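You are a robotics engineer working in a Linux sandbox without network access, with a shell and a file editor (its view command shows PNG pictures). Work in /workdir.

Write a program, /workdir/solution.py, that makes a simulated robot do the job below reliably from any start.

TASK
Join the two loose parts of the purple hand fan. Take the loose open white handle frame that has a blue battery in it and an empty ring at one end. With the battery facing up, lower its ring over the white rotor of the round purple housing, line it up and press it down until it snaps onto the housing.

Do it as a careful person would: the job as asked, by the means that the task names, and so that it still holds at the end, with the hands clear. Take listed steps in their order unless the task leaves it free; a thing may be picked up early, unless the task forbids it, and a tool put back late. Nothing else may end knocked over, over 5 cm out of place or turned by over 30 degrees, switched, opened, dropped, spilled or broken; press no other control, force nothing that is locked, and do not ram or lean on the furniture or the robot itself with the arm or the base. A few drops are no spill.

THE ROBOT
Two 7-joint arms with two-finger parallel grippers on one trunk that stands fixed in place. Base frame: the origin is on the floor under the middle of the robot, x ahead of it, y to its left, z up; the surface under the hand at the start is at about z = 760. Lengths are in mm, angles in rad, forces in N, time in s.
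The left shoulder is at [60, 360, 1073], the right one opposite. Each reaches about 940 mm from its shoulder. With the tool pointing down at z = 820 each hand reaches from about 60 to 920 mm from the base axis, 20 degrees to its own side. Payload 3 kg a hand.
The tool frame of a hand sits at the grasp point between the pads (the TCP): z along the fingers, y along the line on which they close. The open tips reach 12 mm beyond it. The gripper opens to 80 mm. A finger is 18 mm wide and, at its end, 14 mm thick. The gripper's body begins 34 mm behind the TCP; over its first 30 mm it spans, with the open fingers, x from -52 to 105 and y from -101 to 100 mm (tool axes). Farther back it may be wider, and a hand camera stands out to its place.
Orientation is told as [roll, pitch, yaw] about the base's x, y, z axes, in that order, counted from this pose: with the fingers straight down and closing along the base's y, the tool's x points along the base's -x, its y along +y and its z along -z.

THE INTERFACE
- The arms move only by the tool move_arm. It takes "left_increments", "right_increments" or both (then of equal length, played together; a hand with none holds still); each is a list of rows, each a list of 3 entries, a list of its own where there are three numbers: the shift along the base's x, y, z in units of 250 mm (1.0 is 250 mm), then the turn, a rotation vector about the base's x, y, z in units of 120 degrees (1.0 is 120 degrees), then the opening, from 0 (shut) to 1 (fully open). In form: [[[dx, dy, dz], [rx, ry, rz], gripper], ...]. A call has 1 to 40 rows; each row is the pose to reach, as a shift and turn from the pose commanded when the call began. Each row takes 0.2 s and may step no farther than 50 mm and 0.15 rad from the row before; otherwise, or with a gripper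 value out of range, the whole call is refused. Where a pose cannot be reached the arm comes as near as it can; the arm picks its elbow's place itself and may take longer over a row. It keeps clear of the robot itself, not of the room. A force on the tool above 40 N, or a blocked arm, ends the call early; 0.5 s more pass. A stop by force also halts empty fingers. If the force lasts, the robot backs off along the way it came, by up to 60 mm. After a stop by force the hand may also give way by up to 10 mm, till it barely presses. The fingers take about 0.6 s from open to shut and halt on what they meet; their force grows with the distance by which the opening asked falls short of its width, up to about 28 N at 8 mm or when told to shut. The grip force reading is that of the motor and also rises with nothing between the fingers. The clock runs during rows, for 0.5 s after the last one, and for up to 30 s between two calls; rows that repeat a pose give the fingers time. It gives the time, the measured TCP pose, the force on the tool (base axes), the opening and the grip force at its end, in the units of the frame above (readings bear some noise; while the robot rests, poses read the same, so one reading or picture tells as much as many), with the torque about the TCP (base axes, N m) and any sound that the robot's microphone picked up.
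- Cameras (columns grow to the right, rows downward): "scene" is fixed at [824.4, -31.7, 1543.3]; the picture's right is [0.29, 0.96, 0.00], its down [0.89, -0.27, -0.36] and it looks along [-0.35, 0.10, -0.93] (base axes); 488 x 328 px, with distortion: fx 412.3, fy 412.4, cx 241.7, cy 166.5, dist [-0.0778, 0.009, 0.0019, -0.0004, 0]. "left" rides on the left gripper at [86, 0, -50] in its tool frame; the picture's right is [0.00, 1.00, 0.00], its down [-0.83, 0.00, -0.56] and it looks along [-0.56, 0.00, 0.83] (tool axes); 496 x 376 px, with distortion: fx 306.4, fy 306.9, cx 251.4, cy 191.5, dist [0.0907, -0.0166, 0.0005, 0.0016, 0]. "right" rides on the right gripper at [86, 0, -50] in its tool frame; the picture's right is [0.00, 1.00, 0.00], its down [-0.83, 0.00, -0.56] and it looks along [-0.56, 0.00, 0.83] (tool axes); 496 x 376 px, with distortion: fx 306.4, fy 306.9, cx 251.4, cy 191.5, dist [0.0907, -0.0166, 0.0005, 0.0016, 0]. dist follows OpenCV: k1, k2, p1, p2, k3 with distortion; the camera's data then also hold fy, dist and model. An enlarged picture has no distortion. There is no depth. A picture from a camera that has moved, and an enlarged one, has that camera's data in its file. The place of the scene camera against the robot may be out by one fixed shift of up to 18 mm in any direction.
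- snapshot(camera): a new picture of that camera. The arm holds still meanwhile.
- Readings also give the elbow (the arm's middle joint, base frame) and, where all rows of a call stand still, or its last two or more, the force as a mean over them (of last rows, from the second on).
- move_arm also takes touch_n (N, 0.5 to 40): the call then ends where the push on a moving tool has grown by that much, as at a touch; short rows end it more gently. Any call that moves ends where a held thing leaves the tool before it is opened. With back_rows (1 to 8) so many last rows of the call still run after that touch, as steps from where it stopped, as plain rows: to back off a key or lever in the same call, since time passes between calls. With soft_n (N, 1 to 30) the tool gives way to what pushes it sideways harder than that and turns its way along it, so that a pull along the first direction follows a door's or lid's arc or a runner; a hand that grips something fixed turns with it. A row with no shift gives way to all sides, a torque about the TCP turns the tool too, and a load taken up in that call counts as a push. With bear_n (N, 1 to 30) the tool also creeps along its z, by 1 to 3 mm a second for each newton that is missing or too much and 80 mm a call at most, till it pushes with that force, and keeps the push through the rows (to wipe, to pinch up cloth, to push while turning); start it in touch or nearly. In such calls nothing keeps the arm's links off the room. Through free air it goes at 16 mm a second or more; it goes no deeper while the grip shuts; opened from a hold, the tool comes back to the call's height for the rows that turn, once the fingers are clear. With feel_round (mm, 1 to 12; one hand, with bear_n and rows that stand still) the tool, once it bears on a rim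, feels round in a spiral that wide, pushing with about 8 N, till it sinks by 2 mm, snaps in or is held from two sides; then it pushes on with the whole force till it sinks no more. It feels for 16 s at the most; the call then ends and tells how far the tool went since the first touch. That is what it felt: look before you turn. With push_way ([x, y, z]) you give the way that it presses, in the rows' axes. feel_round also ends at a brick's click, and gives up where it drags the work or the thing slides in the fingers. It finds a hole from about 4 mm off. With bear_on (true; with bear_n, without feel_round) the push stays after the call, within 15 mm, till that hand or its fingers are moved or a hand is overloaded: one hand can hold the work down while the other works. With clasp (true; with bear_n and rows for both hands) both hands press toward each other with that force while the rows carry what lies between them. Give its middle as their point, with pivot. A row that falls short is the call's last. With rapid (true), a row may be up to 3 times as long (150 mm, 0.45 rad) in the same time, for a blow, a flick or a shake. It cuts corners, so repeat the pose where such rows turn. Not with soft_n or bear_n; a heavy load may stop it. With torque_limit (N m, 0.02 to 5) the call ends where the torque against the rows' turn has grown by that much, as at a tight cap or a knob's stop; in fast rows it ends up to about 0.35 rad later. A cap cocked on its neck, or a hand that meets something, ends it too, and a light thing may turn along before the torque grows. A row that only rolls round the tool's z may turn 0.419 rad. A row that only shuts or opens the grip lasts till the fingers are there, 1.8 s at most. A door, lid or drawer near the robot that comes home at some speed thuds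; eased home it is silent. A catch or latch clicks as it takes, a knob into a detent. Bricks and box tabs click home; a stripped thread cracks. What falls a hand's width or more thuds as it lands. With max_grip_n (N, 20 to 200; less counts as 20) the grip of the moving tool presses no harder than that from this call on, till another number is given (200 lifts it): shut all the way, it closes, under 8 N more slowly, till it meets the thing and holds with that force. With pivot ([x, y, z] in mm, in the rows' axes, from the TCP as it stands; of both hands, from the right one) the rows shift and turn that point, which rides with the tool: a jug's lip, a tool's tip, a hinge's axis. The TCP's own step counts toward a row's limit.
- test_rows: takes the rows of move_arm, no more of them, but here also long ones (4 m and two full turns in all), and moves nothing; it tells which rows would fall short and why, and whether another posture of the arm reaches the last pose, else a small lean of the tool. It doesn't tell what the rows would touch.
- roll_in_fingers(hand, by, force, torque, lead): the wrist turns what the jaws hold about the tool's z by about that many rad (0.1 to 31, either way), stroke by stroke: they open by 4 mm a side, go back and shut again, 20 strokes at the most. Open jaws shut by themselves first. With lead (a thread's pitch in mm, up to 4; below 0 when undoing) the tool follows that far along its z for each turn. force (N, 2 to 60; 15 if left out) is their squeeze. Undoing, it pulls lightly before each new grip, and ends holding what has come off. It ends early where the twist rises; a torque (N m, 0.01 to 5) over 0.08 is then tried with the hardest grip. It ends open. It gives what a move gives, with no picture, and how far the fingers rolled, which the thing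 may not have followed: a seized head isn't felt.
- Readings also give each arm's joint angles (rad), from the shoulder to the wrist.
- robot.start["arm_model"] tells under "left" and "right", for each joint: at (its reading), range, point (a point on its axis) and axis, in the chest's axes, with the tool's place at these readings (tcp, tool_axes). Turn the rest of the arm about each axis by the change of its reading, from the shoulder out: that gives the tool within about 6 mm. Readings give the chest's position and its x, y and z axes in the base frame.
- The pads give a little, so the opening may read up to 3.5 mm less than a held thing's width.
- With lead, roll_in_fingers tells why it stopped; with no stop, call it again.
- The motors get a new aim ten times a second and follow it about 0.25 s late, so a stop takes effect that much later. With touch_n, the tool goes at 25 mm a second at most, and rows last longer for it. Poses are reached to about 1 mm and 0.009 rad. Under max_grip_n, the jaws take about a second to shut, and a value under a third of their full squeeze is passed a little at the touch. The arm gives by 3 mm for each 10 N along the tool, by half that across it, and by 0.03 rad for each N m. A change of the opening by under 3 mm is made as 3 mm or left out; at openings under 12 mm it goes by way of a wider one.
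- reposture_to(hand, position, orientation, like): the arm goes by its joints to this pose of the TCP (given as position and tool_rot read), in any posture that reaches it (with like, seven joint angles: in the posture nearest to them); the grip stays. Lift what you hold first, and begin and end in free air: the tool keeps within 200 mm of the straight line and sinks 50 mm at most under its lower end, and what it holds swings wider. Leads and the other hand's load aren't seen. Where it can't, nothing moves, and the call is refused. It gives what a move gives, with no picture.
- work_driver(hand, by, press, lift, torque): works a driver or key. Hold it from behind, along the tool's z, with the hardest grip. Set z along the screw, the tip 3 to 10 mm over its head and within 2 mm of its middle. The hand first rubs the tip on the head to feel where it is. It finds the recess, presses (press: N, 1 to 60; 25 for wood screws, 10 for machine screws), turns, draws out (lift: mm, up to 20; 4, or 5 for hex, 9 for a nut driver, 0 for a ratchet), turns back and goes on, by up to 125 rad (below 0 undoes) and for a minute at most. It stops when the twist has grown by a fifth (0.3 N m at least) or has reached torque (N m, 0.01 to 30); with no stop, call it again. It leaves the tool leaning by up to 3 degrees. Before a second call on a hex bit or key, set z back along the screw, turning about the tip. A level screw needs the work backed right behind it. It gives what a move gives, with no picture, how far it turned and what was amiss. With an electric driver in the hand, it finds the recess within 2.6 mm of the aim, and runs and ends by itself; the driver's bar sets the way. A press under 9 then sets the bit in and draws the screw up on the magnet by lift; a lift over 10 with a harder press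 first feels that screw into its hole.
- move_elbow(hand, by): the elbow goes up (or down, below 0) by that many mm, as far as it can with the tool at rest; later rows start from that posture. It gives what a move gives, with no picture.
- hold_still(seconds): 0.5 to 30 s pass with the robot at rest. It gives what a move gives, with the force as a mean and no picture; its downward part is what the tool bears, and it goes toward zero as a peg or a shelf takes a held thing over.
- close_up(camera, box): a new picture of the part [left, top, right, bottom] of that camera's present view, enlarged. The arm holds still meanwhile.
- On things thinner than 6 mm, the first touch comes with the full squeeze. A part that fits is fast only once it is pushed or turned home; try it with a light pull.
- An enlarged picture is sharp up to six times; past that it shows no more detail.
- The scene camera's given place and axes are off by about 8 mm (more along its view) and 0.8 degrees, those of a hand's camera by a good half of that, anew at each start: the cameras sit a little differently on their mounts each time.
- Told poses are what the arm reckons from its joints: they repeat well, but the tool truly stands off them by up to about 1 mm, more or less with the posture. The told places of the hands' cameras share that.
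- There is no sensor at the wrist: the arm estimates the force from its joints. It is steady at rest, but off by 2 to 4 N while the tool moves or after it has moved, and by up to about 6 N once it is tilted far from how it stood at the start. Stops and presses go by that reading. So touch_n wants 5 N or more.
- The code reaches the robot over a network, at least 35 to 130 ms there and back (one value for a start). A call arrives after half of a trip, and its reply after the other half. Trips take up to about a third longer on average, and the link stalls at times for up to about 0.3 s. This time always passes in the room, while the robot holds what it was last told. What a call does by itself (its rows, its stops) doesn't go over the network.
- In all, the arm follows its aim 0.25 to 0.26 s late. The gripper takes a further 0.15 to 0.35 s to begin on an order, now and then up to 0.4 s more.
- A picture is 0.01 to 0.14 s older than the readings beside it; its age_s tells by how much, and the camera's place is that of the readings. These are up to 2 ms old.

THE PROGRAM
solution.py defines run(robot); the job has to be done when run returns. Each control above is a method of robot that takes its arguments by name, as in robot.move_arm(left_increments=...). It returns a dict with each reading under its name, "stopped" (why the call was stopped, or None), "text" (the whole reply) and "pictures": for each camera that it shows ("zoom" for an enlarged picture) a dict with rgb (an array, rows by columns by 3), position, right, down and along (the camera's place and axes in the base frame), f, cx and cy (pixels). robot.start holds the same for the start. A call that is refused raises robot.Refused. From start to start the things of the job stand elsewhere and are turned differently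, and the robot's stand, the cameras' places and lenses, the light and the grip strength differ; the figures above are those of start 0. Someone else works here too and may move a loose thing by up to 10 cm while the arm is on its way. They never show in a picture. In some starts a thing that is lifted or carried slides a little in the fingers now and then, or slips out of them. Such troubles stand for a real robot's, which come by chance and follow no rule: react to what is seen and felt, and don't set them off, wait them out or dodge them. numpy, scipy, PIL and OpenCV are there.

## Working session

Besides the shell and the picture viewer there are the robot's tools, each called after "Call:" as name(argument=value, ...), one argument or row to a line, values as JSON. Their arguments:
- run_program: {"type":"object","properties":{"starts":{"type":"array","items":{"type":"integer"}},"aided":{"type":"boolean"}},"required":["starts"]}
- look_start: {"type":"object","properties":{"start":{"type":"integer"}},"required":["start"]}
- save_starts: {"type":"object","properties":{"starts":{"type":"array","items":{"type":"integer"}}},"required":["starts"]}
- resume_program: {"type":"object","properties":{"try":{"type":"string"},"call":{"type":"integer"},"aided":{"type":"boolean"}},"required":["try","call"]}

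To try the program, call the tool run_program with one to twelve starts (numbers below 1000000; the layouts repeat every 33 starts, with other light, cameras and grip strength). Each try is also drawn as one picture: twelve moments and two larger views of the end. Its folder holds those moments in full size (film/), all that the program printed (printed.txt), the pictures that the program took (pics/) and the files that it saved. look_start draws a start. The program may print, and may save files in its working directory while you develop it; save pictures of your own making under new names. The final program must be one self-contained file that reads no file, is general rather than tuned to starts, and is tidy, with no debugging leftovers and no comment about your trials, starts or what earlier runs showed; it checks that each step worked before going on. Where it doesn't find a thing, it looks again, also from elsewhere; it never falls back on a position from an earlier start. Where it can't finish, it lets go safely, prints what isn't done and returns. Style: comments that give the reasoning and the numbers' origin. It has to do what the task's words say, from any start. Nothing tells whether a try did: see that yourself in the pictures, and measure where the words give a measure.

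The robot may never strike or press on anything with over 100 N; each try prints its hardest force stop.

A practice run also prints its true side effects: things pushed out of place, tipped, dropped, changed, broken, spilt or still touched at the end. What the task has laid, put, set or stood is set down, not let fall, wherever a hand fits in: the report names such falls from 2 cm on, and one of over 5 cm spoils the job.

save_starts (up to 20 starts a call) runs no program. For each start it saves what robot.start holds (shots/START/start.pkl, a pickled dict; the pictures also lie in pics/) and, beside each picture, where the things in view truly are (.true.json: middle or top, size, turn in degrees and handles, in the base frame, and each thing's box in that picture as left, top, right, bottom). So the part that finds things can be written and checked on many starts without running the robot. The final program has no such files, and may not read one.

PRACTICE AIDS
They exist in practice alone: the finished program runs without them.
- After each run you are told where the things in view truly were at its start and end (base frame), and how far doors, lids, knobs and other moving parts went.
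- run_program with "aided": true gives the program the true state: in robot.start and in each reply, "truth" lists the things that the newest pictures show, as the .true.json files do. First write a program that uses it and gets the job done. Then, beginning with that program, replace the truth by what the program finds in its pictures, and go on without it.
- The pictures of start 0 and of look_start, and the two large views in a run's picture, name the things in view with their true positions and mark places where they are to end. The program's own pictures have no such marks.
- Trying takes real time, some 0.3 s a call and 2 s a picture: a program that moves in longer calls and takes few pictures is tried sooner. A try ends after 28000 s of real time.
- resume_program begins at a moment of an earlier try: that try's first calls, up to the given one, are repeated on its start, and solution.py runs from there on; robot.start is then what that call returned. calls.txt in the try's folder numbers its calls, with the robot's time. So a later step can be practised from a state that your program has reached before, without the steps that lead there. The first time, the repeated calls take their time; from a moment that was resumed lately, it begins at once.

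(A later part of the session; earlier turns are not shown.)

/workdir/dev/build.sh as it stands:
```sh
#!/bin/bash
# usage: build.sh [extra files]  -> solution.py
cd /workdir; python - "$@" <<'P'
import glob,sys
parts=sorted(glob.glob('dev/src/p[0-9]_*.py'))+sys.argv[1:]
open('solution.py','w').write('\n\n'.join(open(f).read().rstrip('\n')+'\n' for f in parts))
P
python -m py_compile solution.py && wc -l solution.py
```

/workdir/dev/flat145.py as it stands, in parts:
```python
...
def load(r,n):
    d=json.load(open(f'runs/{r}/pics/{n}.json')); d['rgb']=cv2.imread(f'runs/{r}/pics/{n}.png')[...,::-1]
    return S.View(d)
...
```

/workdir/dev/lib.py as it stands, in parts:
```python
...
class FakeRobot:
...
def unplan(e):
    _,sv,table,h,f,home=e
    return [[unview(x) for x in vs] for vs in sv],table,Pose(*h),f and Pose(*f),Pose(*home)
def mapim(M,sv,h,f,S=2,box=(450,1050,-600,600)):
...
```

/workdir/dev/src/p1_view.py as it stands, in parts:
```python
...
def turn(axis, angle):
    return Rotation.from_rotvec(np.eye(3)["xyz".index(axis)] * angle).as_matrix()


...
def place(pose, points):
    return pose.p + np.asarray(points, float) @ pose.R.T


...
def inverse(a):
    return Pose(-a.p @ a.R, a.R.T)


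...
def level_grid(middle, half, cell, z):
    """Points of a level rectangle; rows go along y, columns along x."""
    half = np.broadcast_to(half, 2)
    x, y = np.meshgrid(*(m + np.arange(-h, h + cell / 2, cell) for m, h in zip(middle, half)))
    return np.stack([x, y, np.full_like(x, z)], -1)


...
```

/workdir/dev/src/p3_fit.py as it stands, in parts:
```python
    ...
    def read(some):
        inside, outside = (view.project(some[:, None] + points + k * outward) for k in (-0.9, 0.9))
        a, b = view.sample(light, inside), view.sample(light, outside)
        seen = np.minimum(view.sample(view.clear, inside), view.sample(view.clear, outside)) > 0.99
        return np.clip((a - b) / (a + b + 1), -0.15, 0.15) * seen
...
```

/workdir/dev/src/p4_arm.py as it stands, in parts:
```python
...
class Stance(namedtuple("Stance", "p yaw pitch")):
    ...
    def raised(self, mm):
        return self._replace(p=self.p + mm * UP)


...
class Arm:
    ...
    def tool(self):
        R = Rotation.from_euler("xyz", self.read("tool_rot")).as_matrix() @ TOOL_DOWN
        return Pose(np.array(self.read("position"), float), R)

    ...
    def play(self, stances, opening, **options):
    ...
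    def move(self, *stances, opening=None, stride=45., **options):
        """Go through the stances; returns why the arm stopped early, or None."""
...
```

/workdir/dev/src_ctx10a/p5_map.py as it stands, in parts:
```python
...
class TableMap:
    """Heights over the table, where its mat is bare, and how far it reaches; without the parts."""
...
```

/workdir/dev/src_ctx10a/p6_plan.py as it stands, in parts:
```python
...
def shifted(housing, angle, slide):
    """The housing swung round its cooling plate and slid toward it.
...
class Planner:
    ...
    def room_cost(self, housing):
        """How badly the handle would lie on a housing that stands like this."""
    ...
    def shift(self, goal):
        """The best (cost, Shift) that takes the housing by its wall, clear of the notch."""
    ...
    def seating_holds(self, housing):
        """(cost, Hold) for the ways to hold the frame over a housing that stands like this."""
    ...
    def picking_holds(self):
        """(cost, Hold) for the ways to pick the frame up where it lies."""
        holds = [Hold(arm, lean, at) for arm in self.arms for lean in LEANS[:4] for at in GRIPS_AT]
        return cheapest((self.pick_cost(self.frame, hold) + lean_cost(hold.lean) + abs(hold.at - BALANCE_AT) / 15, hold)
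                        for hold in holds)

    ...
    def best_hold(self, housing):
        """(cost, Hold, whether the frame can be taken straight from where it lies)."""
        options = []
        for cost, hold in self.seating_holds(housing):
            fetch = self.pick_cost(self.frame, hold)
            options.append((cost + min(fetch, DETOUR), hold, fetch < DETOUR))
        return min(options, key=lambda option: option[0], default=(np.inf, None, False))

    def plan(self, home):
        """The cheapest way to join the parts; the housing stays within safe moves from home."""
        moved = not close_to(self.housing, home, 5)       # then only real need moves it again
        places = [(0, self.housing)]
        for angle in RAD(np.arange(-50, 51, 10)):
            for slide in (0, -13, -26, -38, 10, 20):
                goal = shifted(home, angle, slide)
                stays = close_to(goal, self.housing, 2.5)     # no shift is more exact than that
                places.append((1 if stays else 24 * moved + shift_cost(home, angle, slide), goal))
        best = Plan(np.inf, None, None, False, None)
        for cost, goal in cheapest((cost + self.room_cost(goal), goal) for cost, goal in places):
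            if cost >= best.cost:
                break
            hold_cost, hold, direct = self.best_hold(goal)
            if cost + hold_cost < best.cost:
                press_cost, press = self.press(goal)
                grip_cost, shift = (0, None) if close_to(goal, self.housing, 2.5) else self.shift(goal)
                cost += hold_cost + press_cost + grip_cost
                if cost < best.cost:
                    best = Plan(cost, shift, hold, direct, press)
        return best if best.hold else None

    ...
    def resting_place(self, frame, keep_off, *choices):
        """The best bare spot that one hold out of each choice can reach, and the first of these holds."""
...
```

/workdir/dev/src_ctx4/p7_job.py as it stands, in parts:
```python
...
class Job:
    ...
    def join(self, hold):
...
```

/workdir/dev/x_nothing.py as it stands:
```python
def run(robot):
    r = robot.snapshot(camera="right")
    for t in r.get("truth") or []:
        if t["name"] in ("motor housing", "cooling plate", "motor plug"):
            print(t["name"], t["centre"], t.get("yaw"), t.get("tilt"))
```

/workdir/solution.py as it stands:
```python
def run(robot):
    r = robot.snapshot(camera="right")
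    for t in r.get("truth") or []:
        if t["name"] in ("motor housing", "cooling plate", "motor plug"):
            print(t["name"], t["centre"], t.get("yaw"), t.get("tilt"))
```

Call:
resume_program(
  try="035_start113",
  call=79,
  aided=true,
)

```text
start 113: the program ran to its end; ended at 184 s after 1 calls; force stops 0; side effects: none; picture: runs/044_start113/film.png
truly, at the start (base frame, mm): motor housing middle [853.0, -266.0, 773.0], turned -25.0 degrees; small screw middle [515.0, -414.0, 761.0], turned 16.0 degrees; small screw middle [521.0, -438.0, 761.0], turned 36.0 degrees; small screw middle [505.0, -445.0, 761.0], turned -159.0 degrees; square hanging loop middle [629.0, -226.0, 761.0], turned 159.0 degrees; small screw middle [529.0, -442.0, 761.0], turned -109.0 degrees; small screw middle [525.0, -444.0, 761.0], turned -123.0 degrees; small screw middle [518.0, -451.0, 761.0], turned -118.0 degrees; small screw middle [523.0, -453.0, 761.0], turned 50.0 degrees; small screw middle [530.0, -451.0, 761.0], turned 71.0 degrees; small screw middle [504.0, -459.0, 761.0], turned 36.0 degrees; small screw middle [536.0, -452.0, 761.0], turned 28.0 degrees; small screw middle [527.0, -458.0, 761.0], turned -23.0 degrees; small screw middle [518.0, -462.0, 761.0], turned 115.0 degrees; small screw middle [537.0, -458.0, 761.0], turned 142.0 degrees; small screw middle [527.0, -463.0, 761.0], turned 150.0 degrees
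truly, at the end (base frame, mm): motor housing middle [831.0, -247.0, 776.0], turned 27.0 degrees; fan rotor middle [832.0, -250.0, 796.0], turned to 0.0 degrees (shut 0.0, open 360.0); handle frame middle [855.0, -294.0, 781.0], turned 27.0 degrees; fan button middle [863.0, -274.0, 780.0], slid to -0.0 (shut 0.0, open 1.0); battery cell middle [871.0, -325.0, 777.0], turned 27.0 degrees; small screw middle [772.0, -342.0, 780.0], turned -92.0 degrees; small screw middle [769.0, -339.0, 780.0], turned -121.0 degrees; small screw middle [765.0, -335.0, 780.0], turned -48.0 degrees; small screw middle [769.0, -346.0, 780.0], turned -66.0 degrees; small screw middle [761.0, -332.0, 780.0], turned -63.0 degrees; small screw middle [765.0, -343.0, 780.0], turned -113.0 degrees; small screw middle [761.0, -339.0, 780.0], turned -76.0 degrees; small screw middle [757.0, -329.0, 780.0], turned -77.0 degrees; small screw middle [765.0, -350.0, 780.0], turned -111.0 degrees; cooling plate middle [799.0, -274.0, 763.0], turned -73.0 degrees; small screw middle [758.0, -336.0, 780.0], turned -55.0 degrees
truly, parts that move: fan rotor turns from 0 (shut) to 360 (open) degrees: 0 at the start, 0 to 0 on the way, 0 at the end; fan rotor turns from 0 (shut) to 360 (open) degrees: -0 at the start, -0 to -0 on the way, -0 at the end; long carton flap turns from 0 (shut) to 180 (open) degrees: 215.6 at the start, 215.6 to 215.6 on the way, 215.6 at the end; fan rotor turns from 0 (shut) to 360 (open) degrees: -0 at the start, -0 to 0.1 on the way, -0 at the end; driver bit turns from 0 (shut) to 360 (open) degrees: 0 at the start, 0 to 0 on the way, 0 at the end; driver lever turns from 0 (shut) to 7 (open) degrees: -0 at the start, -0 to -0 on the way, -0 at the end; fan rotor turns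 from 0 (shut) to 360 (open) degrees: -0 at the start, -0 to -0 on the way, 0 at the end; fan rotor turns from 0 (shut) to 360 (open) degrees: -0.1 at the start, -0.1 to -0.1 on the way, -0.1 at the end
motor housing [831.0, -247.0, 776.0] 27.0 7
cooling plate [799.0, -274.0, 763.0] -73.0 4
```

```bash
cd /workdir && grep -o "motor\[[^]]*\]/[-0-9.]*/[0-9]*" runs/037_start23/log.txt | uniq | head -20; grep COOLER runs/037_start23/log.txt | grep plug | sed -n '1p;$p'; grep COOLER runs/032_start79/log.txt | grep plug; for n in 026_right 028_right 030_right 034_right; do python -c "
import json,numpy as np
d=json.load(open('runs/040_start145/pics/$n.json')); print('$n',d['position'],np.degrees(np.arcsin(np.array(d['along'])[2])).round(1))"; done
cat > dev/x_nudge.py <<'E'
def run(robot):
    arm = Arm(robot, "right")
    def show():
        r = robot.snapshot(camera="right")
        print([(t["name"], t["centre"], t.get("yaw"), t.get("tilt")) for t in r.get("truth") or [] if t["name"] in ("motor housing", "cooling plate", "motor plug")], arm.tool.p.round(1), np.degrees(arm.aim[1:]).round(1))
    show()
    down = arm.aim.raised(-40)
    arm.move(down, stride=6, touch_n=10)
    arm.play([arm.aim] * 5, 0.)
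    to = down._replace(p=down.p + 7 * way(RAD(-41)))
    arm.move(down.raised(3), stride=4); show()
    arm.move(to.raised(3), to, stride=4)
    arm.play([arm.aim] * 5, WIDE)
    arm.move(arm.aim.raised(40), stride=10)
    show()
E
dev/build.sh dev/x_nudge.py
```

```text
motor[705.0, -83.0, 773.0]/151.0/0
motor[706.0, -107.0, 773.0]/99.0/0
motor[706.0, -107.0, 773.0]/99.0/1
motor[706.0, -108.0, 773.0]/98.0/0
motor[705.0, -107.0, 773.0]/98.0/0
motor[707.0, -107.0, 776.0]/98.0/7
   COOLER ('motor plug', (711.0, -22.0, 763.0), 139.0, 0)
   COOLER ('motor plug', (743.0, -67.0, 764.0), 99.0, 25)
   COOLER ('motor plug', (898.0, -339.0, 763.0), 22.0, 0)
   COOLER ('motor plug', (898.0, -339.0, 763.0), 22.0, 1)
   COOLER ('motor plug', (899.0, -299.0, 764.0), 13.0, 23)
   COOLER ('motor plug', (899.0, -299.0, 764.0), 13.0, 22)
   COOLER ('motor plug', (900.0, -298.0, 764.0), 12.0, 35)
   COOLER ('motor plug', (898.0, -296.0, 765.0), 24.0, 47)
   COOLER ('motor plug', (897.0, -295.0, 765.0), 27.0, 53)
   COOLER ('motor plug', (898.0, -293.0, 765.0), 24.0, 66)
   COOLER ('motor plug', (897.0, -292.0, 764.0), 24.0, 81)
   COOLER ('motor plug', (896.0, -295.0, 765.0), 27.0, 60)
   COOLER ('motor plug', (897.0, -295.0, 764.0), 26.0, 67)
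026_right [947.6, -404.0, 1161.3] -90.0
028_right [904.4, -445.8, 1161.4] -90.0
030_right [907.0, -360.4, 1160.9] -90.0
034_right [838.1, -250.2, 926.3] -65.9
1733 solution.py
```

Call:
resume_program(
  try="040_start145",
  call=35,
  aided=true,
)

```text
start 145: the program ran to its end; ended at 91 s after 9 calls; force stops 0; side effects: none; picture: runs/045_start145/film.png
truly, at the start (base frame, mm): motor housing middle [846.0, -306.0, 773.0], turned 34.0 degrees; rear shell middle [299.0, -615.0, 793.0], turned -131.0 degrees; rear shell middle [226.0, -674.0, 793.0], turned -138.0 degrees; fan rotor middle [336.0, -648.0, 796.0], turned to -0.0 degrees (shut 0.0, open 360.0); fan rotor middle [259.0, -711.0, 796.0], turned to -0.0 degrees (shut 0.0, open 360.0); fan button middle [298.0, -637.0, 780.0], slid to -0.0 (shut 0.0, open 1.0); hand fan middle [338.0, -649.0, 776.0], turned -131.0 degrees; hand fan middle [261.0, -713.0, 776.0], turned -138.0 degrees; handle frame middle [299.0, -615.0, 781.0], turned -131.0 degrees; handle frame middle [226.0, -674.0, 781.0], turned -138.0 degrees; open hand fan middle [190.0, -784.0, 776.0], turned -133.0 degrees; air speed tester middle [492.0, -786.0, 778.0], turned -135.0 degrees; handle frame middle [152.0, -748.0, 781.0], turned -133.0 degrees; direction slide middle [393.0, -487.0, 799.0], slid to 0.0 (shut 0.0, open 6.0); driver lever middle [448.0, -514.0, 802.0], turned to -0.0 degrees (shut 0.0, open 7.0); charger switch middle [253.0, -906.0, 787.0], turned to -0.0 degrees (shut 0.0, open 20.0)
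truly, at the end (base frame, mm): motor housing middle [859.0, -320.0, 773.0], turned -6.0 degrees; fan rotor middle [859.0, -320.0, 793.0], turned to 0.2 degrees (shut 0.0, open 360.0); motor lead middle [866.0, -355.0, 775.0]; cooling plate middle [826.0, -345.0, 762.0], turned -28.0 degrees; motor plug middle [888.0, -358.0, 764.0], turned 20.0 degrees; small screw middle [772.0, -342.0, 780.0], turned -92.0 degrees; small screw middle [765.0, -335.0, 780.0], turned -48.0 degrees; small screw middle [761.0, -332.0, 780.0], turned -63.0 degrees; small screw middle [757.0, -329.0, 780.0], turned -77.0 degrees; small screw middle [753.0, -326.0, 780.0], turned -116.0 degrees; small screw middle [750.0, -322.0, 780.0], turned -110.0 degrees; screw tray middle [745.0, -360.0, 773.0], turned -131.0 degrees; small screw middle [746.0, -319.0, 780.0], turned -60.0 degrees; small screw middle [739.0, -327.0, 780.0], turned -120.0 degrees; small screw middle [742.0, -316.0, 780.0], turned -70.0 degrees; small screw middle [735.0, -324.0, 780.0], turned -61.0 degrees
truly, parts that move: fan rotor turns from 0 (shut) to 360 (open) degrees: -0 at the start, -0 to -0 on the way, -0 at the end; fan rotor turns from 0 (shut) to 360 (open) degrees: -0 at the start, -0 to -0 on the way, -0 at the end; fan button slides from 0 (shut) to 1 (open) mm: -0 at the start, -0 to -0 on the way, -0 at the end; direction slide slides from 0 (shut) to 6 (open) mm: 0 at the start, 0 to 0 on the way, 0 at the end; driver lever turns from 0 (shut) to 7 (open) degrees: -0 at the start, -0 to -0 on the way, -0 at the end; charger switch turns from 0 (shut) to 20 (open) degrees: -0 at the start, -0 to -0 on the way, -0 at the end; fan rotor turns from 0 (shut) to 360 (open) degrees: 0.2 at the start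, 0.2 to 0.2 on the way, 0.2 at the end; fan rotor turns from 0 (shut) to 360 (open) degrees: -0 at the start, -0 to -0 on the way, -0 at the end
[('motor housing', [859.0, -320.0, 773.0], -6.0, 0), ('cooling plate', [826.0, -345.0, 762.0], -28.0, 0), ('motor plug', [888.0, -358.0, 764.0], 20.0, 18)] [ 837.4 -356.1  861.6] [-120.1   34.2]
[('motor housing', [859.0, -320.0, 773.0], -6.0, 0), ('cooling plate', [826.0, -345.0, 762.0], -28.0, 0), ('motor plug', [888.0, -358.0, 764.0], 20.0, 18)] [ 837.3 -356.4  825.1] [-120.1   34.2]
[('motor housing', [859.0, -320.0, 773.0], -6.0, 0), ('cooling plate', [826.0, -345.0, 762.0], -28.0, 0), ('motor plug', [888.0, -358.0, 764.0], 20.0, 18)] [ 843.  -360.5  862. ] [-120.1   34.2]
```

Call:
resume_program(
  try="040_start145",
  call=34,
  aided=true,
)

```text
start 145: the program ran to its end; ended at 89 s after 9 calls; force stops 0; side effects: housing was pushed out of place; picture: runs/046_start145/film.png
truly, at the start (base frame, mm): motor housing middle [846.0, -306.0, 773.0], turned 34.0 degrees; rear shell middle [299.0, -615.0, 793.0], turned -131.0 degrees; rear shell middle [226.0, -674.0, 793.0], turned -138.0 degrees; fan rotor middle [336.0, -648.0, 796.0], turned to -0.0 degrees (shut 0.0, open 360.0); fan rotor middle [259.0, -711.0, 796.0], turned to -0.0 degrees (shut 0.0, open 360.0); fan button middle [298.0, -637.0, 780.0], slid to -0.0 (shut 0.0, open 1.0); hand fan middle [338.0, -649.0, 776.0], turned -131.0 degrees; hand fan middle [261.0, -713.0, 776.0], turned -138.0 degrees; handle frame middle [299.0, -615.0, 781.0], turned -131.0 degrees; handle frame middle [226.0, -674.0, 781.0], turned -138.0 degrees; open hand fan middle [190.0, -784.0, 776.0], turned -133.0 degrees; air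 speed tester middle [492.0, -786.0, 778.0], turned -135.0 degrees; handle frame middle [152.0, -748.0, 781.0], turned -133.0 degrees; direction slide middle [393.0, -487.0, 799.0], slid to 0.0 (shut 0.0, open 6.0); driver lever middle [448.0, -514.0, 802.0], turned to -0.0 degrees (shut 0.0, open 7.0); charger switch middle [253.0, -906.0, 787.0], turned to -0.0 degrees (shut 0.0, open 20.0)
truly, at the end (base frame, mm): motor housing middle [865.0, -325.0, 773.0], turned -6.0 degrees; fan rotor middle [865.0, -325.0, 793.0], turned to 0.2 degrees (shut 0.0, open 360.0); motor lead middle [872.0, -360.0, 775.0]; cooling plate middle [827.0, -344.0, 762.0], turned -32.0 degrees; motor plug middle [893.0, -364.0, 764.0], turned 16.0 degrees; small screw middle [742.0, -316.0, 780.0], turned -70.0 degrees; screw tray middle [745.0, -360.0, 773.0], turned -131.0 degrees; rear shell middle [978.0, -412.0, 779.0], turned -135.0 degrees; rear shell middle [914.0, -149.0, 793.0], turned -115.0 degrees; fan rotor middle [960.0, -171.0, 796.0], turned to -0.0 degrees (shut 0.0, open 360.0); hand fan middle [962.0, -172.0, 776.0], turned -115.0 degrees; handle frame middle [914.0, -149.0, 781.0], turned -115.0 degrees; cooling plate middle [949.0, -134.0, 762.0], turned -153.0 degrees; screw tray middle [670.0, -408.0, 773.0], turned -129.0 degrees; round hanging loop middle [835.0, -112.0, 769.0], turned -115.0 degrees; square hanging loop middle [629.0, -226.0, 761.0], turned 159.0 degrees
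truly, parts that move: fan rotor turns from 0 (shut) to 360 (open) degrees: -0 at the start, -0 to -0 on the way, -0 at the end; fan rotor turns from 0 (shut) to 360 (open) degrees: -0 at the start, -0 to -0 on the way, -0 at the end; fan button slides from 0 (shut) to 1 (open) mm: -0 at the start, -0 to -0 on the way, -0 at the end; direction slide slides from 0 (shut) to 6 (open) mm: 0 at the start, 0 to 0 on the way, 0 at the end; driver lever turns from 0 (shut) to 7 (open) degrees: -0 at the start, -0 to -0 on the way, -0 at the end; charger switch turns from 0 (shut) to 20 (open) degrees: -0 at the start, -0 to -0 on the way, -0 at the end; fan rotor turns from 0 (shut) to 360 (open) degrees: 0 at the start, 0 to 0 on the way, 0 at the end; fan rotor turns from 0 (shut) to 360 (open) degrees: -0 at the start, -0 to -0 on the way, -0 at the end
[('motor housing', [859.0, -320.0, 773.0], -6.0, 0), ('cooling plate', [826.0, -345.0, 762.0], -28.0, 0), ('motor plug', [888.0, -358.0, 764.0], 20.0, 18), ('cooling plate', [949.0, -134.0, 762.0], -153.0, 0)] [ 859.9 -319.   826.5] [-121.2    9.9]
[('motor housing', [859.0, -320.0, 776.0], -6.0, 0), ('cooling plate', [825.0, -345.0, 763.0], -26.0, 5), ('cooling plate', [949.0, -134.0, 762.0], -153.0, 0)] [ 859.2 -319.1  789.1] [-121.2    9.9]
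[('motor housing', [865.0, -325.0, 773.0], -6.0, 0), ('cooling plate', [827.0, -344.0, 762.0], -32.0, 0), ('motor plug', [893.0, -364.0, 764.0], 16.0, 18), ('cooling plate', [949.0, -134.0, 762.0], -153.0, 0)] [ 864.8 -323.8  826.2] [-121.2    9.9]
```

```bash
cd /workdir && cp dev/x_nothing.py solution.py
```

```text
(no output)
```

Call:
resume_program(
  try="035_start113",
  call=32,
  aided=true,
)

```text
start 113: the program ran to its end; ended at 70 s after 1 calls; force stops 0; side effects: none; picture: runs/047_start113/film.png
truly, at the start (base frame, mm): motor housing middle [853.0, -266.0, 773.0], turned -25.0 degrees; small screw middle [515.0, -414.0, 761.0], turned 16.0 degrees; small screw middle [521.0, -438.0, 761.0], turned 36.0 degrees; small screw middle [505.0, -445.0, 761.0], turned -159.0 degrees; square hanging loop middle [629.0, -226.0, 761.0], turned 159.0 degrees; small screw middle [529.0, -442.0, 761.0], turned -109.0 degrees; small screw middle [525.0, -444.0, 761.0], turned -123.0 degrees; small screw middle [518.0, -451.0, 761.0], turned -118.0 degrees; small screw middle [523.0, -453.0, 761.0], turned 50.0 degrees; small screw middle [530.0, -451.0, 761.0], turned 71.0 degrees; small screw middle [504.0, -459.0, 761.0], turned 36.0 degrees; small screw middle [536.0, -452.0, 761.0], turned 28.0 degrees; small screw middle [527.0, -458.0, 761.0], turned -23.0 degrees; small screw middle [518.0, -462.0, 761.0], turned 115.0 degrees; small screw middle [537.0, -458.0, 761.0], turned 142.0 degrees; small screw middle [527.0, -463.0, 761.0], turned 150.0 degrees
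truly, at the end (base frame, mm): motor housing middle [830.0, -246.0, 773.0], turned 25.0 degrees; fan rotor middle [830.0, -246.0, 793.0], turned to 0.1 degrees (shut 0.0, open 360.0); motor lead middle [849.0, -285.0, 775.0]; cooling plate lead middle [810.0, -270.0, 767.0]; cooling plate middle [798.0, -274.0, 762.0], turned -72.0 degrees; motor plug middle [863.0, -305.0, 763.0], turned -25.0 degrees; handle frame middle [914.0, -149.0, 781.0], turned -115.0 degrees; rear shell middle [914.0, -149.0, 793.0], turned -115.0 degrees; round hanging loop middle [835.0, -112.0, 769.0], turned -115.0 degrees; fan rotor middle [960.0, -171.0, 796.0], turned to -0.0 degrees (shut 0.0, open 360.0); screw tray middle [745.0, -360.0, 773.0], turned -131.0 degrees; hand fan middle [962.0, -172.0, 776.0], turned -115.0 degrees; cooling plate middle [949.0, -134.0, 762.0], turned -153.0 degrees; screw tray middle [670.0, -408.0, 773.0], turned -129.0 degrees; rear shell middle [978.0, -412.0, 779.0], turned -135.0 degrees; fan button middle [790.0, -8.0, 768.0], slid to -0.0 (shut 0.0, open 1.0)
truly, parts that move: fan rotor turns from 0 (shut) to 360 (open) degrees: 0 at the start, 0 to 0 on the way, 0 at the end; fan rotor turns from 0 (shut) to 360 (open) degrees: -0 at the start, -0 to -0 on the way, -0 at the end; long carton flap turns from 0 (shut) to 180 (open) degrees: 215.6 at the start, 215.6 to 215.6 on the way, 215.6 at the end; fan rotor turns from 0 (shut) to 360 (open) degrees: -0 at the start, -0 to 0.1 on the way, 0.1 at the end; fan button slides from 0 (shut) to 1 (open) mm: -0 at the start, -0 to -0 on the way, -0 at the end
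motor housing [830.0, -246.0, 773.0] 25.0 0
cooling plate [798.0, -274.0, 762.0] -72.0 0
motor plug [863.0, -305.0, 763.0] -25.0 9
cooling plate [949.0, -134.0, 762.0] -153.0 0
```

```bash
cd /workdir && python - <<'E'
s=open('dev/x_nudge.py').read()
s=s.replace("arm.move(to.raised(3), to, stride=4)","far = down._replace(p=down.p + 26 * way(RAD(25)))\n    arm.move(far.raised(3), stride=4); show()\n    arm.move(to.raised(3), to, stride=4)")
open('dev/x_nudge2.py','w').write(s)
E
dev/build.sh dev/x_nudge2.py
```

```text
1735 solution.py
```

Call:
resume_program(
  try="040_start145",
  call=34,
  aided=true,
)

```text
start 145: the program ran to its end; ended at 91 s after 11 calls; force stops 0; side effects: none; picture: runs/048_start145/film.png
truly, at the start (base frame, mm): motor housing middle [846.0, -306.0, 773.0], turned 34.0 degrees; rear shell middle [299.0, -615.0, 793.0], turned -131.0 degrees; rear shell middle [226.0, -674.0, 793.0], turned -138.0 degrees; fan rotor middle [336.0, -648.0, 796.0], turned to -0.0 degrees (shut 0.0, open 360.0); fan rotor middle [259.0, -711.0, 796.0], turned to -0.0 degrees (shut 0.0, open 360.0); fan button middle [298.0, -637.0, 780.0], slid to -0.0 (shut 0.0, open 1.0); hand fan middle [338.0, -649.0, 776.0], turned -131.0 degrees; hand fan middle [261.0, -713.0, 776.0], turned -138.0 degrees; handle frame middle [299.0, -615.0, 781.0], turned -131.0 degrees; handle frame middle [226.0, -674.0, 781.0], turned -138.0 degrees; open hand fan middle [190.0, -784.0, 776.0], turned -133.0 degrees; air speed tester middle [492.0, -786.0, 778.0], turned -135.0 degrees; handle frame middle [152.0, -748.0, 781.0], turned -133.0 degrees; direction slide middle [393.0, -487.0, 799.0], slid to 0.0 (shut 0.0, open 6.0);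 driver lever middle [448.0, -514.0, 802.0], turned to -0.0 degrees (shut 0.0, open 7.0); charger switch middle [253.0, -906.0, 787.0], turned to -0.0 degrees (shut 0.0, open 20.0)
truly, at the end (base frame, mm): motor housing middle [865.0, -324.0, 773.0], turned -5.0 degrees; fan rotor middle [865.0, -324.0, 793.0], turned to 0.3 degrees (shut 0.0, open 360.0); motor lead middle [872.0, -361.0, 775.0]; cooling plate middle [828.0, -340.0, 762.0], turned -54.0 degrees; motor plug middle [893.0, -368.0, 764.0], turned 9.0 degrees; small screw middle [742.0, -316.0, 780.0], turned -70.0 degrees; screw tray middle [745.0, -360.0, 773.0], turned -131.0 degrees; rear shell middle [978.0, -412.0, 779.0], turned -135.0 degrees; rear shell middle [914.0, -149.0, 793.0], turned -115.0 degrees; fan rotor middle [960.0, -171.0, 796.0], turned to -0.0 degrees (shut 0.0, open 360.0); hand fan middle [962.0, -172.0, 776.0], turned -115.0 degrees; handle frame middle [914.0, -149.0, 781.0], turned -115.0 degrees; cooling plate middle [949.0, -134.0, 762.0], turned -153.0 degrees; screw tray middle [670.0, -408.0, 773.0], turned -129.0 degrees; round hanging loop middle [835.0, -112.0, 769.0], turned -115.0 degrees; handle frame middle [793.0, 14.0, 771.0], turned -135.0 degrees
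truly, parts that move: fan rotor turns from 0 (shut) to 360 (open) degrees: -0 at the start, -0 to -0 on the way, -0 at the end; fan rotor turns from 0 (shut) to 360 (open) degrees: -0 at the start, -0 to -0 on the way, -0 at the end; fan button slides from 0 (shut) to 1 (open) mm: -0 at the start, -0 to -0 on the way, -0 at the end; direction slide slides from 0 (shut) to 6 (open) mm: 0 at the start, 0 to 0 on the way, 0 at the end; driver lever turns from 0 (shut) to 7 (open) degrees: -0 at the start, -0 to -0 on the way, -0 at the end; charger switch turns from 0 (shut) to 20 (open) degrees: -0 at the start, -0 to -0 on the way, -0 at the end; fan rotor turns from 0 (shut) to 360 (open) degrees: 0.2 at the start, 0.2 to 0.2 on the way, 0.2 at the end; fan rotor turns from 0 (shut) to 360 (open) degrees: -0 at the start, -0 to -0 on the way, -0 at the end
[('motor housing', [859.0, -320.0, 773.0], -6.0, 0), ('motor plug', [888.0, -358.0, 764.0], 20.0, 18), ('cooling plate', [949.0, -134.0, 762.0], -153.0, 0)] [ 859.9 -319.   826.5] [-121.2    9.9]
[('motor housing', [859.0, -320.0, 776.0], -6.0, 0), ('cooling plate', [949.0, -134.0, 762.0], -153.0, 0)] [ 859.2 -319.1  789.1] [-121.2    9.9]
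[('motor housing', [879.0, -309.0, 776.0], -6.0, 0), ('cooling plate', [949.0, -134.0, 762.0], -153.0, 0)] [ 879.6 -309.   789.3] [-121.3   10. ]
[('motor housing', [865.0, -324.0, 773.0], -5.0, 0), ('cooling plate', [828.0, -340.0, 762.0], -54.0, 0), ('motor plug', [893.0, -368.0, 764.0], 9.0, 14), ('cooling plate', [949.0, -134.0, 762.0], -153.0, 0)] [ 865.5 -323.9  826.3] [-121.2    9.9]
```

```bash
cd /workdir && cp dev/final_candidate_1.py solution.py; cat dev/t_plans_all.py; cat dev/lib.py; nproc; free -g | head -2; ls runs/03[235]*/log.pkl | wc -l
```

```text
exec(open('dev/lib.py').read())
import time
from multiprocessing import Pool
def one(d):
  out=[]; seen=set()
  for i,e in enumerate([e for e in pickle.load(open(d+'/log.pkl','rb')) if e[0]=='plan']):
    sv,table,h,f,home=unplan(e); key=float(sv[0][0].rgb.sum())
    if key in seen: continue
    seen.add(key)
    M=TableMap(sv,table,h,f)
    r=FakeRobot(int(d.split('start')[1])%33); arms=[Arm(r,'left'),Arm(r,'right')]
    t=time.process_time(); s=os.path.basename(d)+'(L%d) #%d'%(int(d.split('start')[1])%33,i)
    for _ in range(4):
        P=Planner(arms,M,h,f); p=P.plan(home)
        if p is None: s+=' NOPLAN'; break
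        if p.shift:
            a,b=p.shift.path[0],p.shift.path[-1]; h=Pose(np.r_[b.p[:2],table],turn('z',b.yaw-a.yaw)@h.R)
            s+=f' shift({p.shift.arm.side[0]}{np.degrees(a.pitch):.0f},{np.linalg.norm(b.p-a.p):.0f}mm,{np.degrees(b.yaw-a.yaw):.0f}deg,drag{np.linalg.norm(place(h,LEAD_MIDDLE)-place(home,LEAD_MIDDLE)):.0f},c{p.cost:.0f})'
        elif not p.direct:
            spot,hold=P.resting_place(f,RIM_OUT+15,P.picking_holds()[:6],P.seating_holds(h)[:6])
            if spot is None: s+=' NOREST'; break
            s+=f' relay({hold.arm.side[0]}{np.degrees(hold.lean):.0f}@{hold.at:.0f},{np.linalg.norm(spot.p-f.p):.0f}mm,{np.degrees(wrap(heading(spot)-heading(f))):.0f}deg)'; f=spot
        else: s+=f' join({p.hold.arm.side[0]}{np.degrees(p.hold.lean):.0f},c{p.cost:.0f},room{P.room_cost(h)})'; break
    out.append(s+f' {time.process_time()-t:.0f}s')
  return '\n'.join(out)
ds=[d for a in sys.argv[1:] for d in sorted(glob.glob('/workdir/runs/%s'%a)) if os.path.exists(d+'/log.pkl')]
with Pool(2) as p:
    for l in p.imap(one,ds): print(l)
import json,glob,os,sys,numpy as np,cv2
for f in sorted(glob.glob('/workdir/dev/src/p[1-6]_*.py')): exec(open(f).read())
np.set_printoptions(precision=2,suppress=True,linewidth=200)
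def load(path):
    c=json.load(open(path+'.json')); c['rgb']=cv2.imread(path+'.png')[...,::-1].copy()
    for k in ('position','right','down','along','dist'):
        if k in c: c[k]=np.array(c[k],float)
    return c
MOUNT_R=np.array([[0,1,0],[-.8277,0,-.5613],[-.5613,0,.8277]]).T
def tool_of(v):
    R=v.told.R@MOUNT_R.T; return Pose(v.told.p-R@[86,0,-50],R)
def draw(v,pose,edges,S=2,col=(0,0,255),im=None):
    if im is None:
        im=cv2.resize((v.rgb[...,::-1]*(0.4+0.6*v.clear[...,None])).astype('u1'),None,fx=S,fy=S,interpolation=cv2.INTER_CUBIC)
    for p in v.project(place(pose,edges[:,0])): cv2.circle(im,tuple(np.round((p+.5)*S-.5).astype(int).tolist()),1 if S>1 else 0,col,-1)
    return im
def mont(ims,cols,out='/workdir/dev/m.png'):
    ims=[cv2.resize(i,ims[0].shape[1::-1]) for i in ims]; ims+=[ims[0]*0]*(-len(ims)%cols); cv2.imwrite(out,np.vstack([np.hstack(ims[i:i+cols]) for i in range(0,len(ims),cols)]))
def show(P): return np.r_[P.p,np.degrees(Rotation.from_matrix(P.R).as_euler('xyz'))]
import pickle
def unview(d):
    v=View.__new__(View); v.__dict__.update(d); v.rgb=d['rgb'].astype('f4'); v.clear=d['clear'].astype('f4'); v.told=Pose(*d['told']); v.camera=Pose(*d['camera']); return v
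def runlog(n):
    return pickle.load(open(glob.glob(('/workdir/runs/%03d_*/log.pkl'%n if isinstance(n,int) else '/workdir/runs/%03d_start%s/log.pkl'%(int(n.split('.')[0]),n.split('.')[1])))[0],'rb'))
from collections import namedtuple
Survey = namedtuple("Survey", "middle views parts")
class FakeRobot:
    def __init__(s,n): s.start=pickle.load(open('/workdir/shots/%d/start.pkl'%n,'rb'))
def unplan(e):
    _,sv,table,h,f,home=e
    return [[unview(x) for x in vs] for vs in sv],table,Pose(*h),f and Pose(*f),Pose(*home)
def mapim(M,sv,h,f,S=2,box=(450,1050,-600,600)):
    rgb=np.zeros(M.grid.shape,'f4')
    for s in sv:
        a,k=s[0].lay_flat(M.grid); rgb[k]=a[k]
    hm=cv2.applyColorMap(np.clip(M.heights*3.5,0,255).astype('u1'),cv2.COLORMAP_JET)
    hm[(M.heights<7)]=60; hm[(M.heights<7)&M.bare]=(0,110,0); hm[(M.inside==0)&(M.heights<7)]=0
    ph=M.parts(h,f)>0; hm[ph&~ndimage.binary_erosion(ph)]=255
    r0,c0=M.cells(np.array([box[0],box[2],0.])); r1,c1=M.cells(np.array([box[1],box[3],0.]))
    cr=lambda a: cv2.resize(np.ascontiguousarray(a[r0:r1,c0:c1].transpose(1,0,2)),None,fx=S,fy=S,interpolation=cv2.INTER_NEAREST)
    return np.vstack([cr(rgb[...,::-1].astype('u1')),cr(hm)])
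2
               total        used        free      shared  buff/cache   available
Mem:               3           0           3           0           0           3
35
```

```bash
cd /workdir && mkdir -p dev/mapcache && cat > dev/t_cache.py <<'E'
exec(open('dev/lib.py').read())
from multiprocessing import Pool
def one(d):
    es=[e for e in pickle.load(open(d+'/log.pkl','rb')) if e[0]=='plan']
    if not es: return d
    sv,table,h,f,home=unplan(es[0])
    M=TableMap(sv,table,h,f); D={k:v for k,v in M.__dict__.items() if k!='grid'}
    D['inside']=D['inside'].astype('f4')
    pickle.dump((D,table,tuple(h),tuple(f)),open('dev/mapcache/'+os.path.basename(d)+'.pkl','wb'))
ds=[d for a in sys.argv[1:] for d in sorted(glob.glob('/workdir/runs/%s'%a)) if os.path.exists(d+'/log.pkl')]
with Pool(2) as p: print([x for x in p.imap(one,ds) if x])
E
cat > dev/t_cached.py <<'E'
exec(open('dev/lib.py').read())
import time
from multiprocessing import Pool
if os.environ.get('PATCH'): exec(open(os.environ['PATCH']).read())
def cached(p):
    D,table,h,f=pickle.load(open(p,'rb')); M=TableMap.__new__(TableMap); M.__dict__.update(D)
    M.grid=level_grid((650,0),(550,900),M.CELL,table); return M,table,Pose(*h),Pose(*f)
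def lay(p): return int(p.split('start')[1][:-4])%33
def one(p):
    M,table,h,f=cached(p); home=h
    r=FakeRobot(lay(p)); arms=[Arm(r,'left'),Arm(r,'right')]
    t=time.process_time(); s='L%d %s'%(lay(p),p.split('start')[1][:-4]); any_shift=False
    for _ in range(4):
        P=Planner(arms,M,h,f); pl=P.plan(home)
        if pl is None: s+=' NOPLAN'; any_shift=True; break
        if pl.shift:
            any_shift=True
            a,b=pl.shift.path[0],pl.shift.path[-1]; h=Pose(np.r_[b.p[:2],table],turn('z',b.yaw-a.yaw)@h.R)
            uv=place(inverse(home),h.p)
            s+=f' shift({pl.shift.arm.side[0]}{np.degrees(a.pitch):.0f},{uv[0]:.0f}/{uv[1]:.0f}={np.linalg.norm(b.p-a.p):.0f}mm,{np.degrees(b.yaw-a.yaw):.0f}deg,c{pl.cost:.0f})'
        elif not pl.direct:
            spot,hold=P.resting_place(f,RIM_OUT+15,P.picking_holds()[:6],P.seating_holds(h)[:6])
            if spot is None: s+=' NOREST'; any_shift=True; break
            s+=' relay'; f=spot
        else: s+=f' join({pl.hold.arm.side[0]}{np.degrees(pl.hold.lean):.0f},c{pl.cost:.0f},room{P.room_cost(h)})'; break
    return s+f' {time.process_time()-t:.0f}s' if any_shift or os.environ.get('ALL') else None
if __name__=='__main__':
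    ps=sorted(glob.glob('dev/mapcache/*.pkl'),key=lay)
    if sys.argv[1:]: ps=[p for p in ps if str(lay(p)) in sys.argv[1:]]
    with Pool(2) as p:
        for l in p.imap(one,ps):
            if l: print(l,flush=True)
E
export OMP_NUM_THREADS=1; time python dev/t_cache.py '029*' '032*' '033*' '035*' '028*' '026_start1[34]'; ls dev/mapcache | wc -l; time python dev/t_cached.py
```

```text
[]
55
L0 99 shift(l0,14/4=14mm,-30deg,c9) relay join(r0,c0,room0) 5s
L0 66 shift(l0,-7/-6=10mm,20deg,c8) join(r0,c0,room0) 1s
L1 100 shift(r0,-14/5=15mm,20deg,c21) relay join(r0,c0,room0) 5s
L1 67 shift(r0,-14/5=15mm,20deg,c21) relay join(r0,c0,room0) 5s
L2 101 shift(r0,-19/-4=19mm,40deg,c40) relay join(r0,c12,room12) 4s
L2 68 shift(r0,-13/-20=24mm,50deg,c36) relay join(r-7,c13,room12) 2s
L4 70 shift(r0,-7/-6=10mm,20deg,c10) join(l7,c3,room0) 1s
L4 103 shift(r0,-7/-6=10mm,20deg,c10) join(l7,c2,room0) 1s
L6 105 shift(r0,-11/8=13mm,10deg,c8) join(r0,c0,room0) 1s
L6 72 shift(r0,-10/-10=14mm,30deg,c9) join(r0,c0,room0) 1s
L12 78 shift(r18,10/-17=20mm,0deg,c29) relay join(r0,c4,room0) 18s
L13 13 shift(r10,15/-15=21mm,-10deg,c27) relay join(r-7,c5,room0) 8s
L13 79 shift(r10,19/4=19mm,-40deg,c31) relay join(r0,c5,room0) 4s
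L13 112 shift(r10,5/-9=10mm,0deg,c28) relay join(r-13,c8,room0) 6s
L14 113 shift(r10,-5/-19=20mm,30deg,c26) relay join(r0,c2,room0) 8s
L14 14 shift(r-10,-5/-19=20mm,30deg,c26) relay join(r0,c1,room0) 5s
L14 80 shift(r10,-5/-19=20mm,30deg,c26) relay join(r0,c2,room0) 5s
L15 81 shift(l0,4/2=5mm,-10deg,c7) join(r0,c0,room0) 1s
L16 82 shift(r10,10/-6=12mm,-10deg,c21) relay join(r0,c0,room0) 5s
L18 84 shift(r0,-10/-10=14mm,30deg,c11) join(l7,c3,room0) 1s
L19 85 shift(r0,10/-6=12mm,-10deg,c15) join(l20,c7,room0) 1s
L25 124 shift(r0,-5/-19=20mm,30deg,c11) join(r0,c0,room0) 2s
L25 91 shift(r0,-7/-6=10mm,20deg,c10) join(r0,c1,room0) 3s
L25 25 shift(r0,-5/-19=20mm,30deg,c11) join(r0,c0,room0) 2s
L26 125 shift(r10,-11/8=13mm,10deg,c35) relay join(r-17,c13,room0) 8s
L26 26 shift(r10,-11/8=13mm,10deg,c35) relay join(r-17,c13,room0) 5s
L26 92 shift(r10,-11/8=13mm,10deg,c35) relay join(r-17,c13,room0) 4s
L29 29 shift(l0,9/3=10mm,-20deg,c8) join(r0,c0,room0) 1s
L29 95 shift(l0,9/3=10mm,-20deg,c8) join(r0,c0,room0) 1s
real	3m11.600s
user	3m52.118s
sys	2m12.938s

real	1m38.967s
user	3m12.461s
sys	0m1.296s
```

```bash
cd /workdir && export OMP_NUM_THREADS=1 && cat > dev/patch1.py <<'E'
_s=open('dev/src/p6_plan.py').read()
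_s=_s.replace("RAD(np.arange(-50, 51, 10))","RAD([-25,-17,-9,0,9,17,25])")
exec(_s)
E
PATCH=dev/patch1.py python dev/t_cached.py 0 2 6 13 14 18 25 1 4 29
```

```text
L0 99 shift(l0,-6/-5=8mm,17deg,c7) join(r0,c0,room0) 1s
L0 66 shift(l0,-6/-5=8mm,17deg,c7) join(r0,c0,room0) 1s
L1 100 shift(r0,-13/6=14mm,17deg,c21) relay join(r0,c0,room0) 5s
L1 67 shift(r0,-13/6=14mm,17deg,c21) relay join(r0,c0,room0) 5s
L2 101 shift(r0,-28/24=37mm,25deg,c91) relay join(r0,c12,room12) 4s
L2 68 shift(r0,-28/24=37mm,25deg,c91) relay join(r0,c12,room12) 3s
L4 70 shift(r0,-6/-5=8mm,17deg,c10) join(l7,c3,room0) 1s
L4 103 shift(r0,-6/-5=8mm,17deg,c9) join(l7,c2,room0) 1s
L6 105 shift(r0,-9/-8=12mm,25deg,c8) join(r0,c0,room0) 1s
L6 72 shift(r0,-9/-8=12mm,25deg,c8) join(r0,c0,room0) 1s
L13 13 shift(r10,14/-15=21mm,-9deg,c27) relay join(r-7,c5,room0) 9s
L13 79 shift(r0,8/3=8mm,-17deg,c36) relay join(r-17,c14,room0) 6s
L13 112 shift(r10,5/-9=10mm,0deg,c28) relay join(r-13,c8,room0) 7s
L14 113 shift(r-10,-9/-8=12mm,25deg,c28) relay join(r0,c5,room0) 5s
L14 14 shift(r-10,-9/-8=12mm,25deg,c29) relay join(r-7,c6,room0) 4s
L14 80 shift(r-10,-9/-8=12mm,25deg,c28) relay join(r0,c4,room0) 4s
L18 84 shift(r0,-9/-8=12mm,25deg,c12) join(l7,c4,room0) 2s
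L25 124 shift(r0,-9/-8=12mm,25deg,c11) join(r0,c1,room0) 1s
L25 91 shift(r0,-4/-17=17mm,25deg,c11) join(r0,c0,room0) 2s
L25 25 shift(r0,-9/-8=12mm,25deg,c11) join(r0,c1,room0) 1s
L29 29 shift(l0,8/3=8mm,-17deg,c7) join(r0,c0,room0) 1s
L29 95 shift(l0,8/3=8mm,-17deg,c7) join(r0,c0,room0) 1s
```

```bash
cd /workdir && export OMP_NUM_THREADS=1 && cat > dev/t_l2.py <<'E'
__name__='x'
exec(open('dev/t_cached.py').read())
ims=[]
for p in sys.argv[1:]:
    p=glob.glob('dev/mapcache/*start%s.pkl'%p)[0]
    M,table,h,f=cached(p); r=FakeRobot(lay(p)); arms=[Arm(r,'left'),Arm(r,'right')]
    P=Planner(arms,M,h,f); print(p,show(h))
    for ang in (-26,-13,0,13,20,26):
        print('angle',ang,' cols lateral -24..24; rows slide')
        for slide in (20,10,0,-13,-26,-38):
            row=[]
            for lat in (-24,-16,-8,0,8,16,24):
                g=shifted(h,RAD(ang),slide); g=Pose(g.p+h.R@(lat*way(PLATE_WAY+np.pi/2)),g.R)
                c=P.room_cost(g); row.append('%3.0f/%3.0f'%(min(c,999),min(P.best_hold(g)[0],999)) if c<60 else '   .   ')
            if any('/' in x for x in row): print('  %4d'%slide,' '.join(row))
    sv,*_=unplan([e for e in pickle.load(open('runs/'+os.path.basename(p)[:-4]+'/log.pkl','rb')) if e[0]=='plan'][0])
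    ims.append(mapim(M,sv,h,f,3,(h.p[0]-170,h.p[0]+170,h.p[1]-220,h.p[1]+180)))
cv2.imwrite('dev/m.png',np.hstack([i[:1010,:590] for i in ims]))
E
python dev/t_l2.py 101 68
```

```text
dev/mapcache/033_start101.pkl [ 594.63 -325.44  760.03    0.      0.    -22.13]
angle -26  cols lateral -24..24; rows slide
angle -13  cols lateral -24..24; rows slide
angle 0  cols lateral -24..24; rows slide
angle 13  cols lateral -24..24; rows slide
angle 20  cols lateral -24..24; rows slide
   -38  12/ 12  12/ 12  12/ 12    .       .       .       .   
angle 26  cols lateral -24..24; rows slide
   -26  12/ 12    .     12/ 12    .       .       .       .   
   -38   0/ 12   0/ 12   0/ 12  12/ 12  12/ 12    .       .   
dev/mapcache/029_start68.pkl [ 595.11 -324.03  760.09    0.      0.    -21.16]
angle -26  cols lateral -24..24; rows slide
angle -13  cols lateral -24..24; rows slide
angle 0  cols lateral -24..24; rows slide
angle 13  cols lateral -24..24; rows slide
angle 20  cols lateral -24..24; rows slide
   -38  12/ 12  12/ 12  12/ 12    .       .       .       .   
angle 26  cols lateral -24..24; rows slide
   -26    .       .     12/ 12    .       .       .       .   
   -38  12/ 12   0/ 12   0/ 12  12/ 12  12/ 12    .       .   
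```

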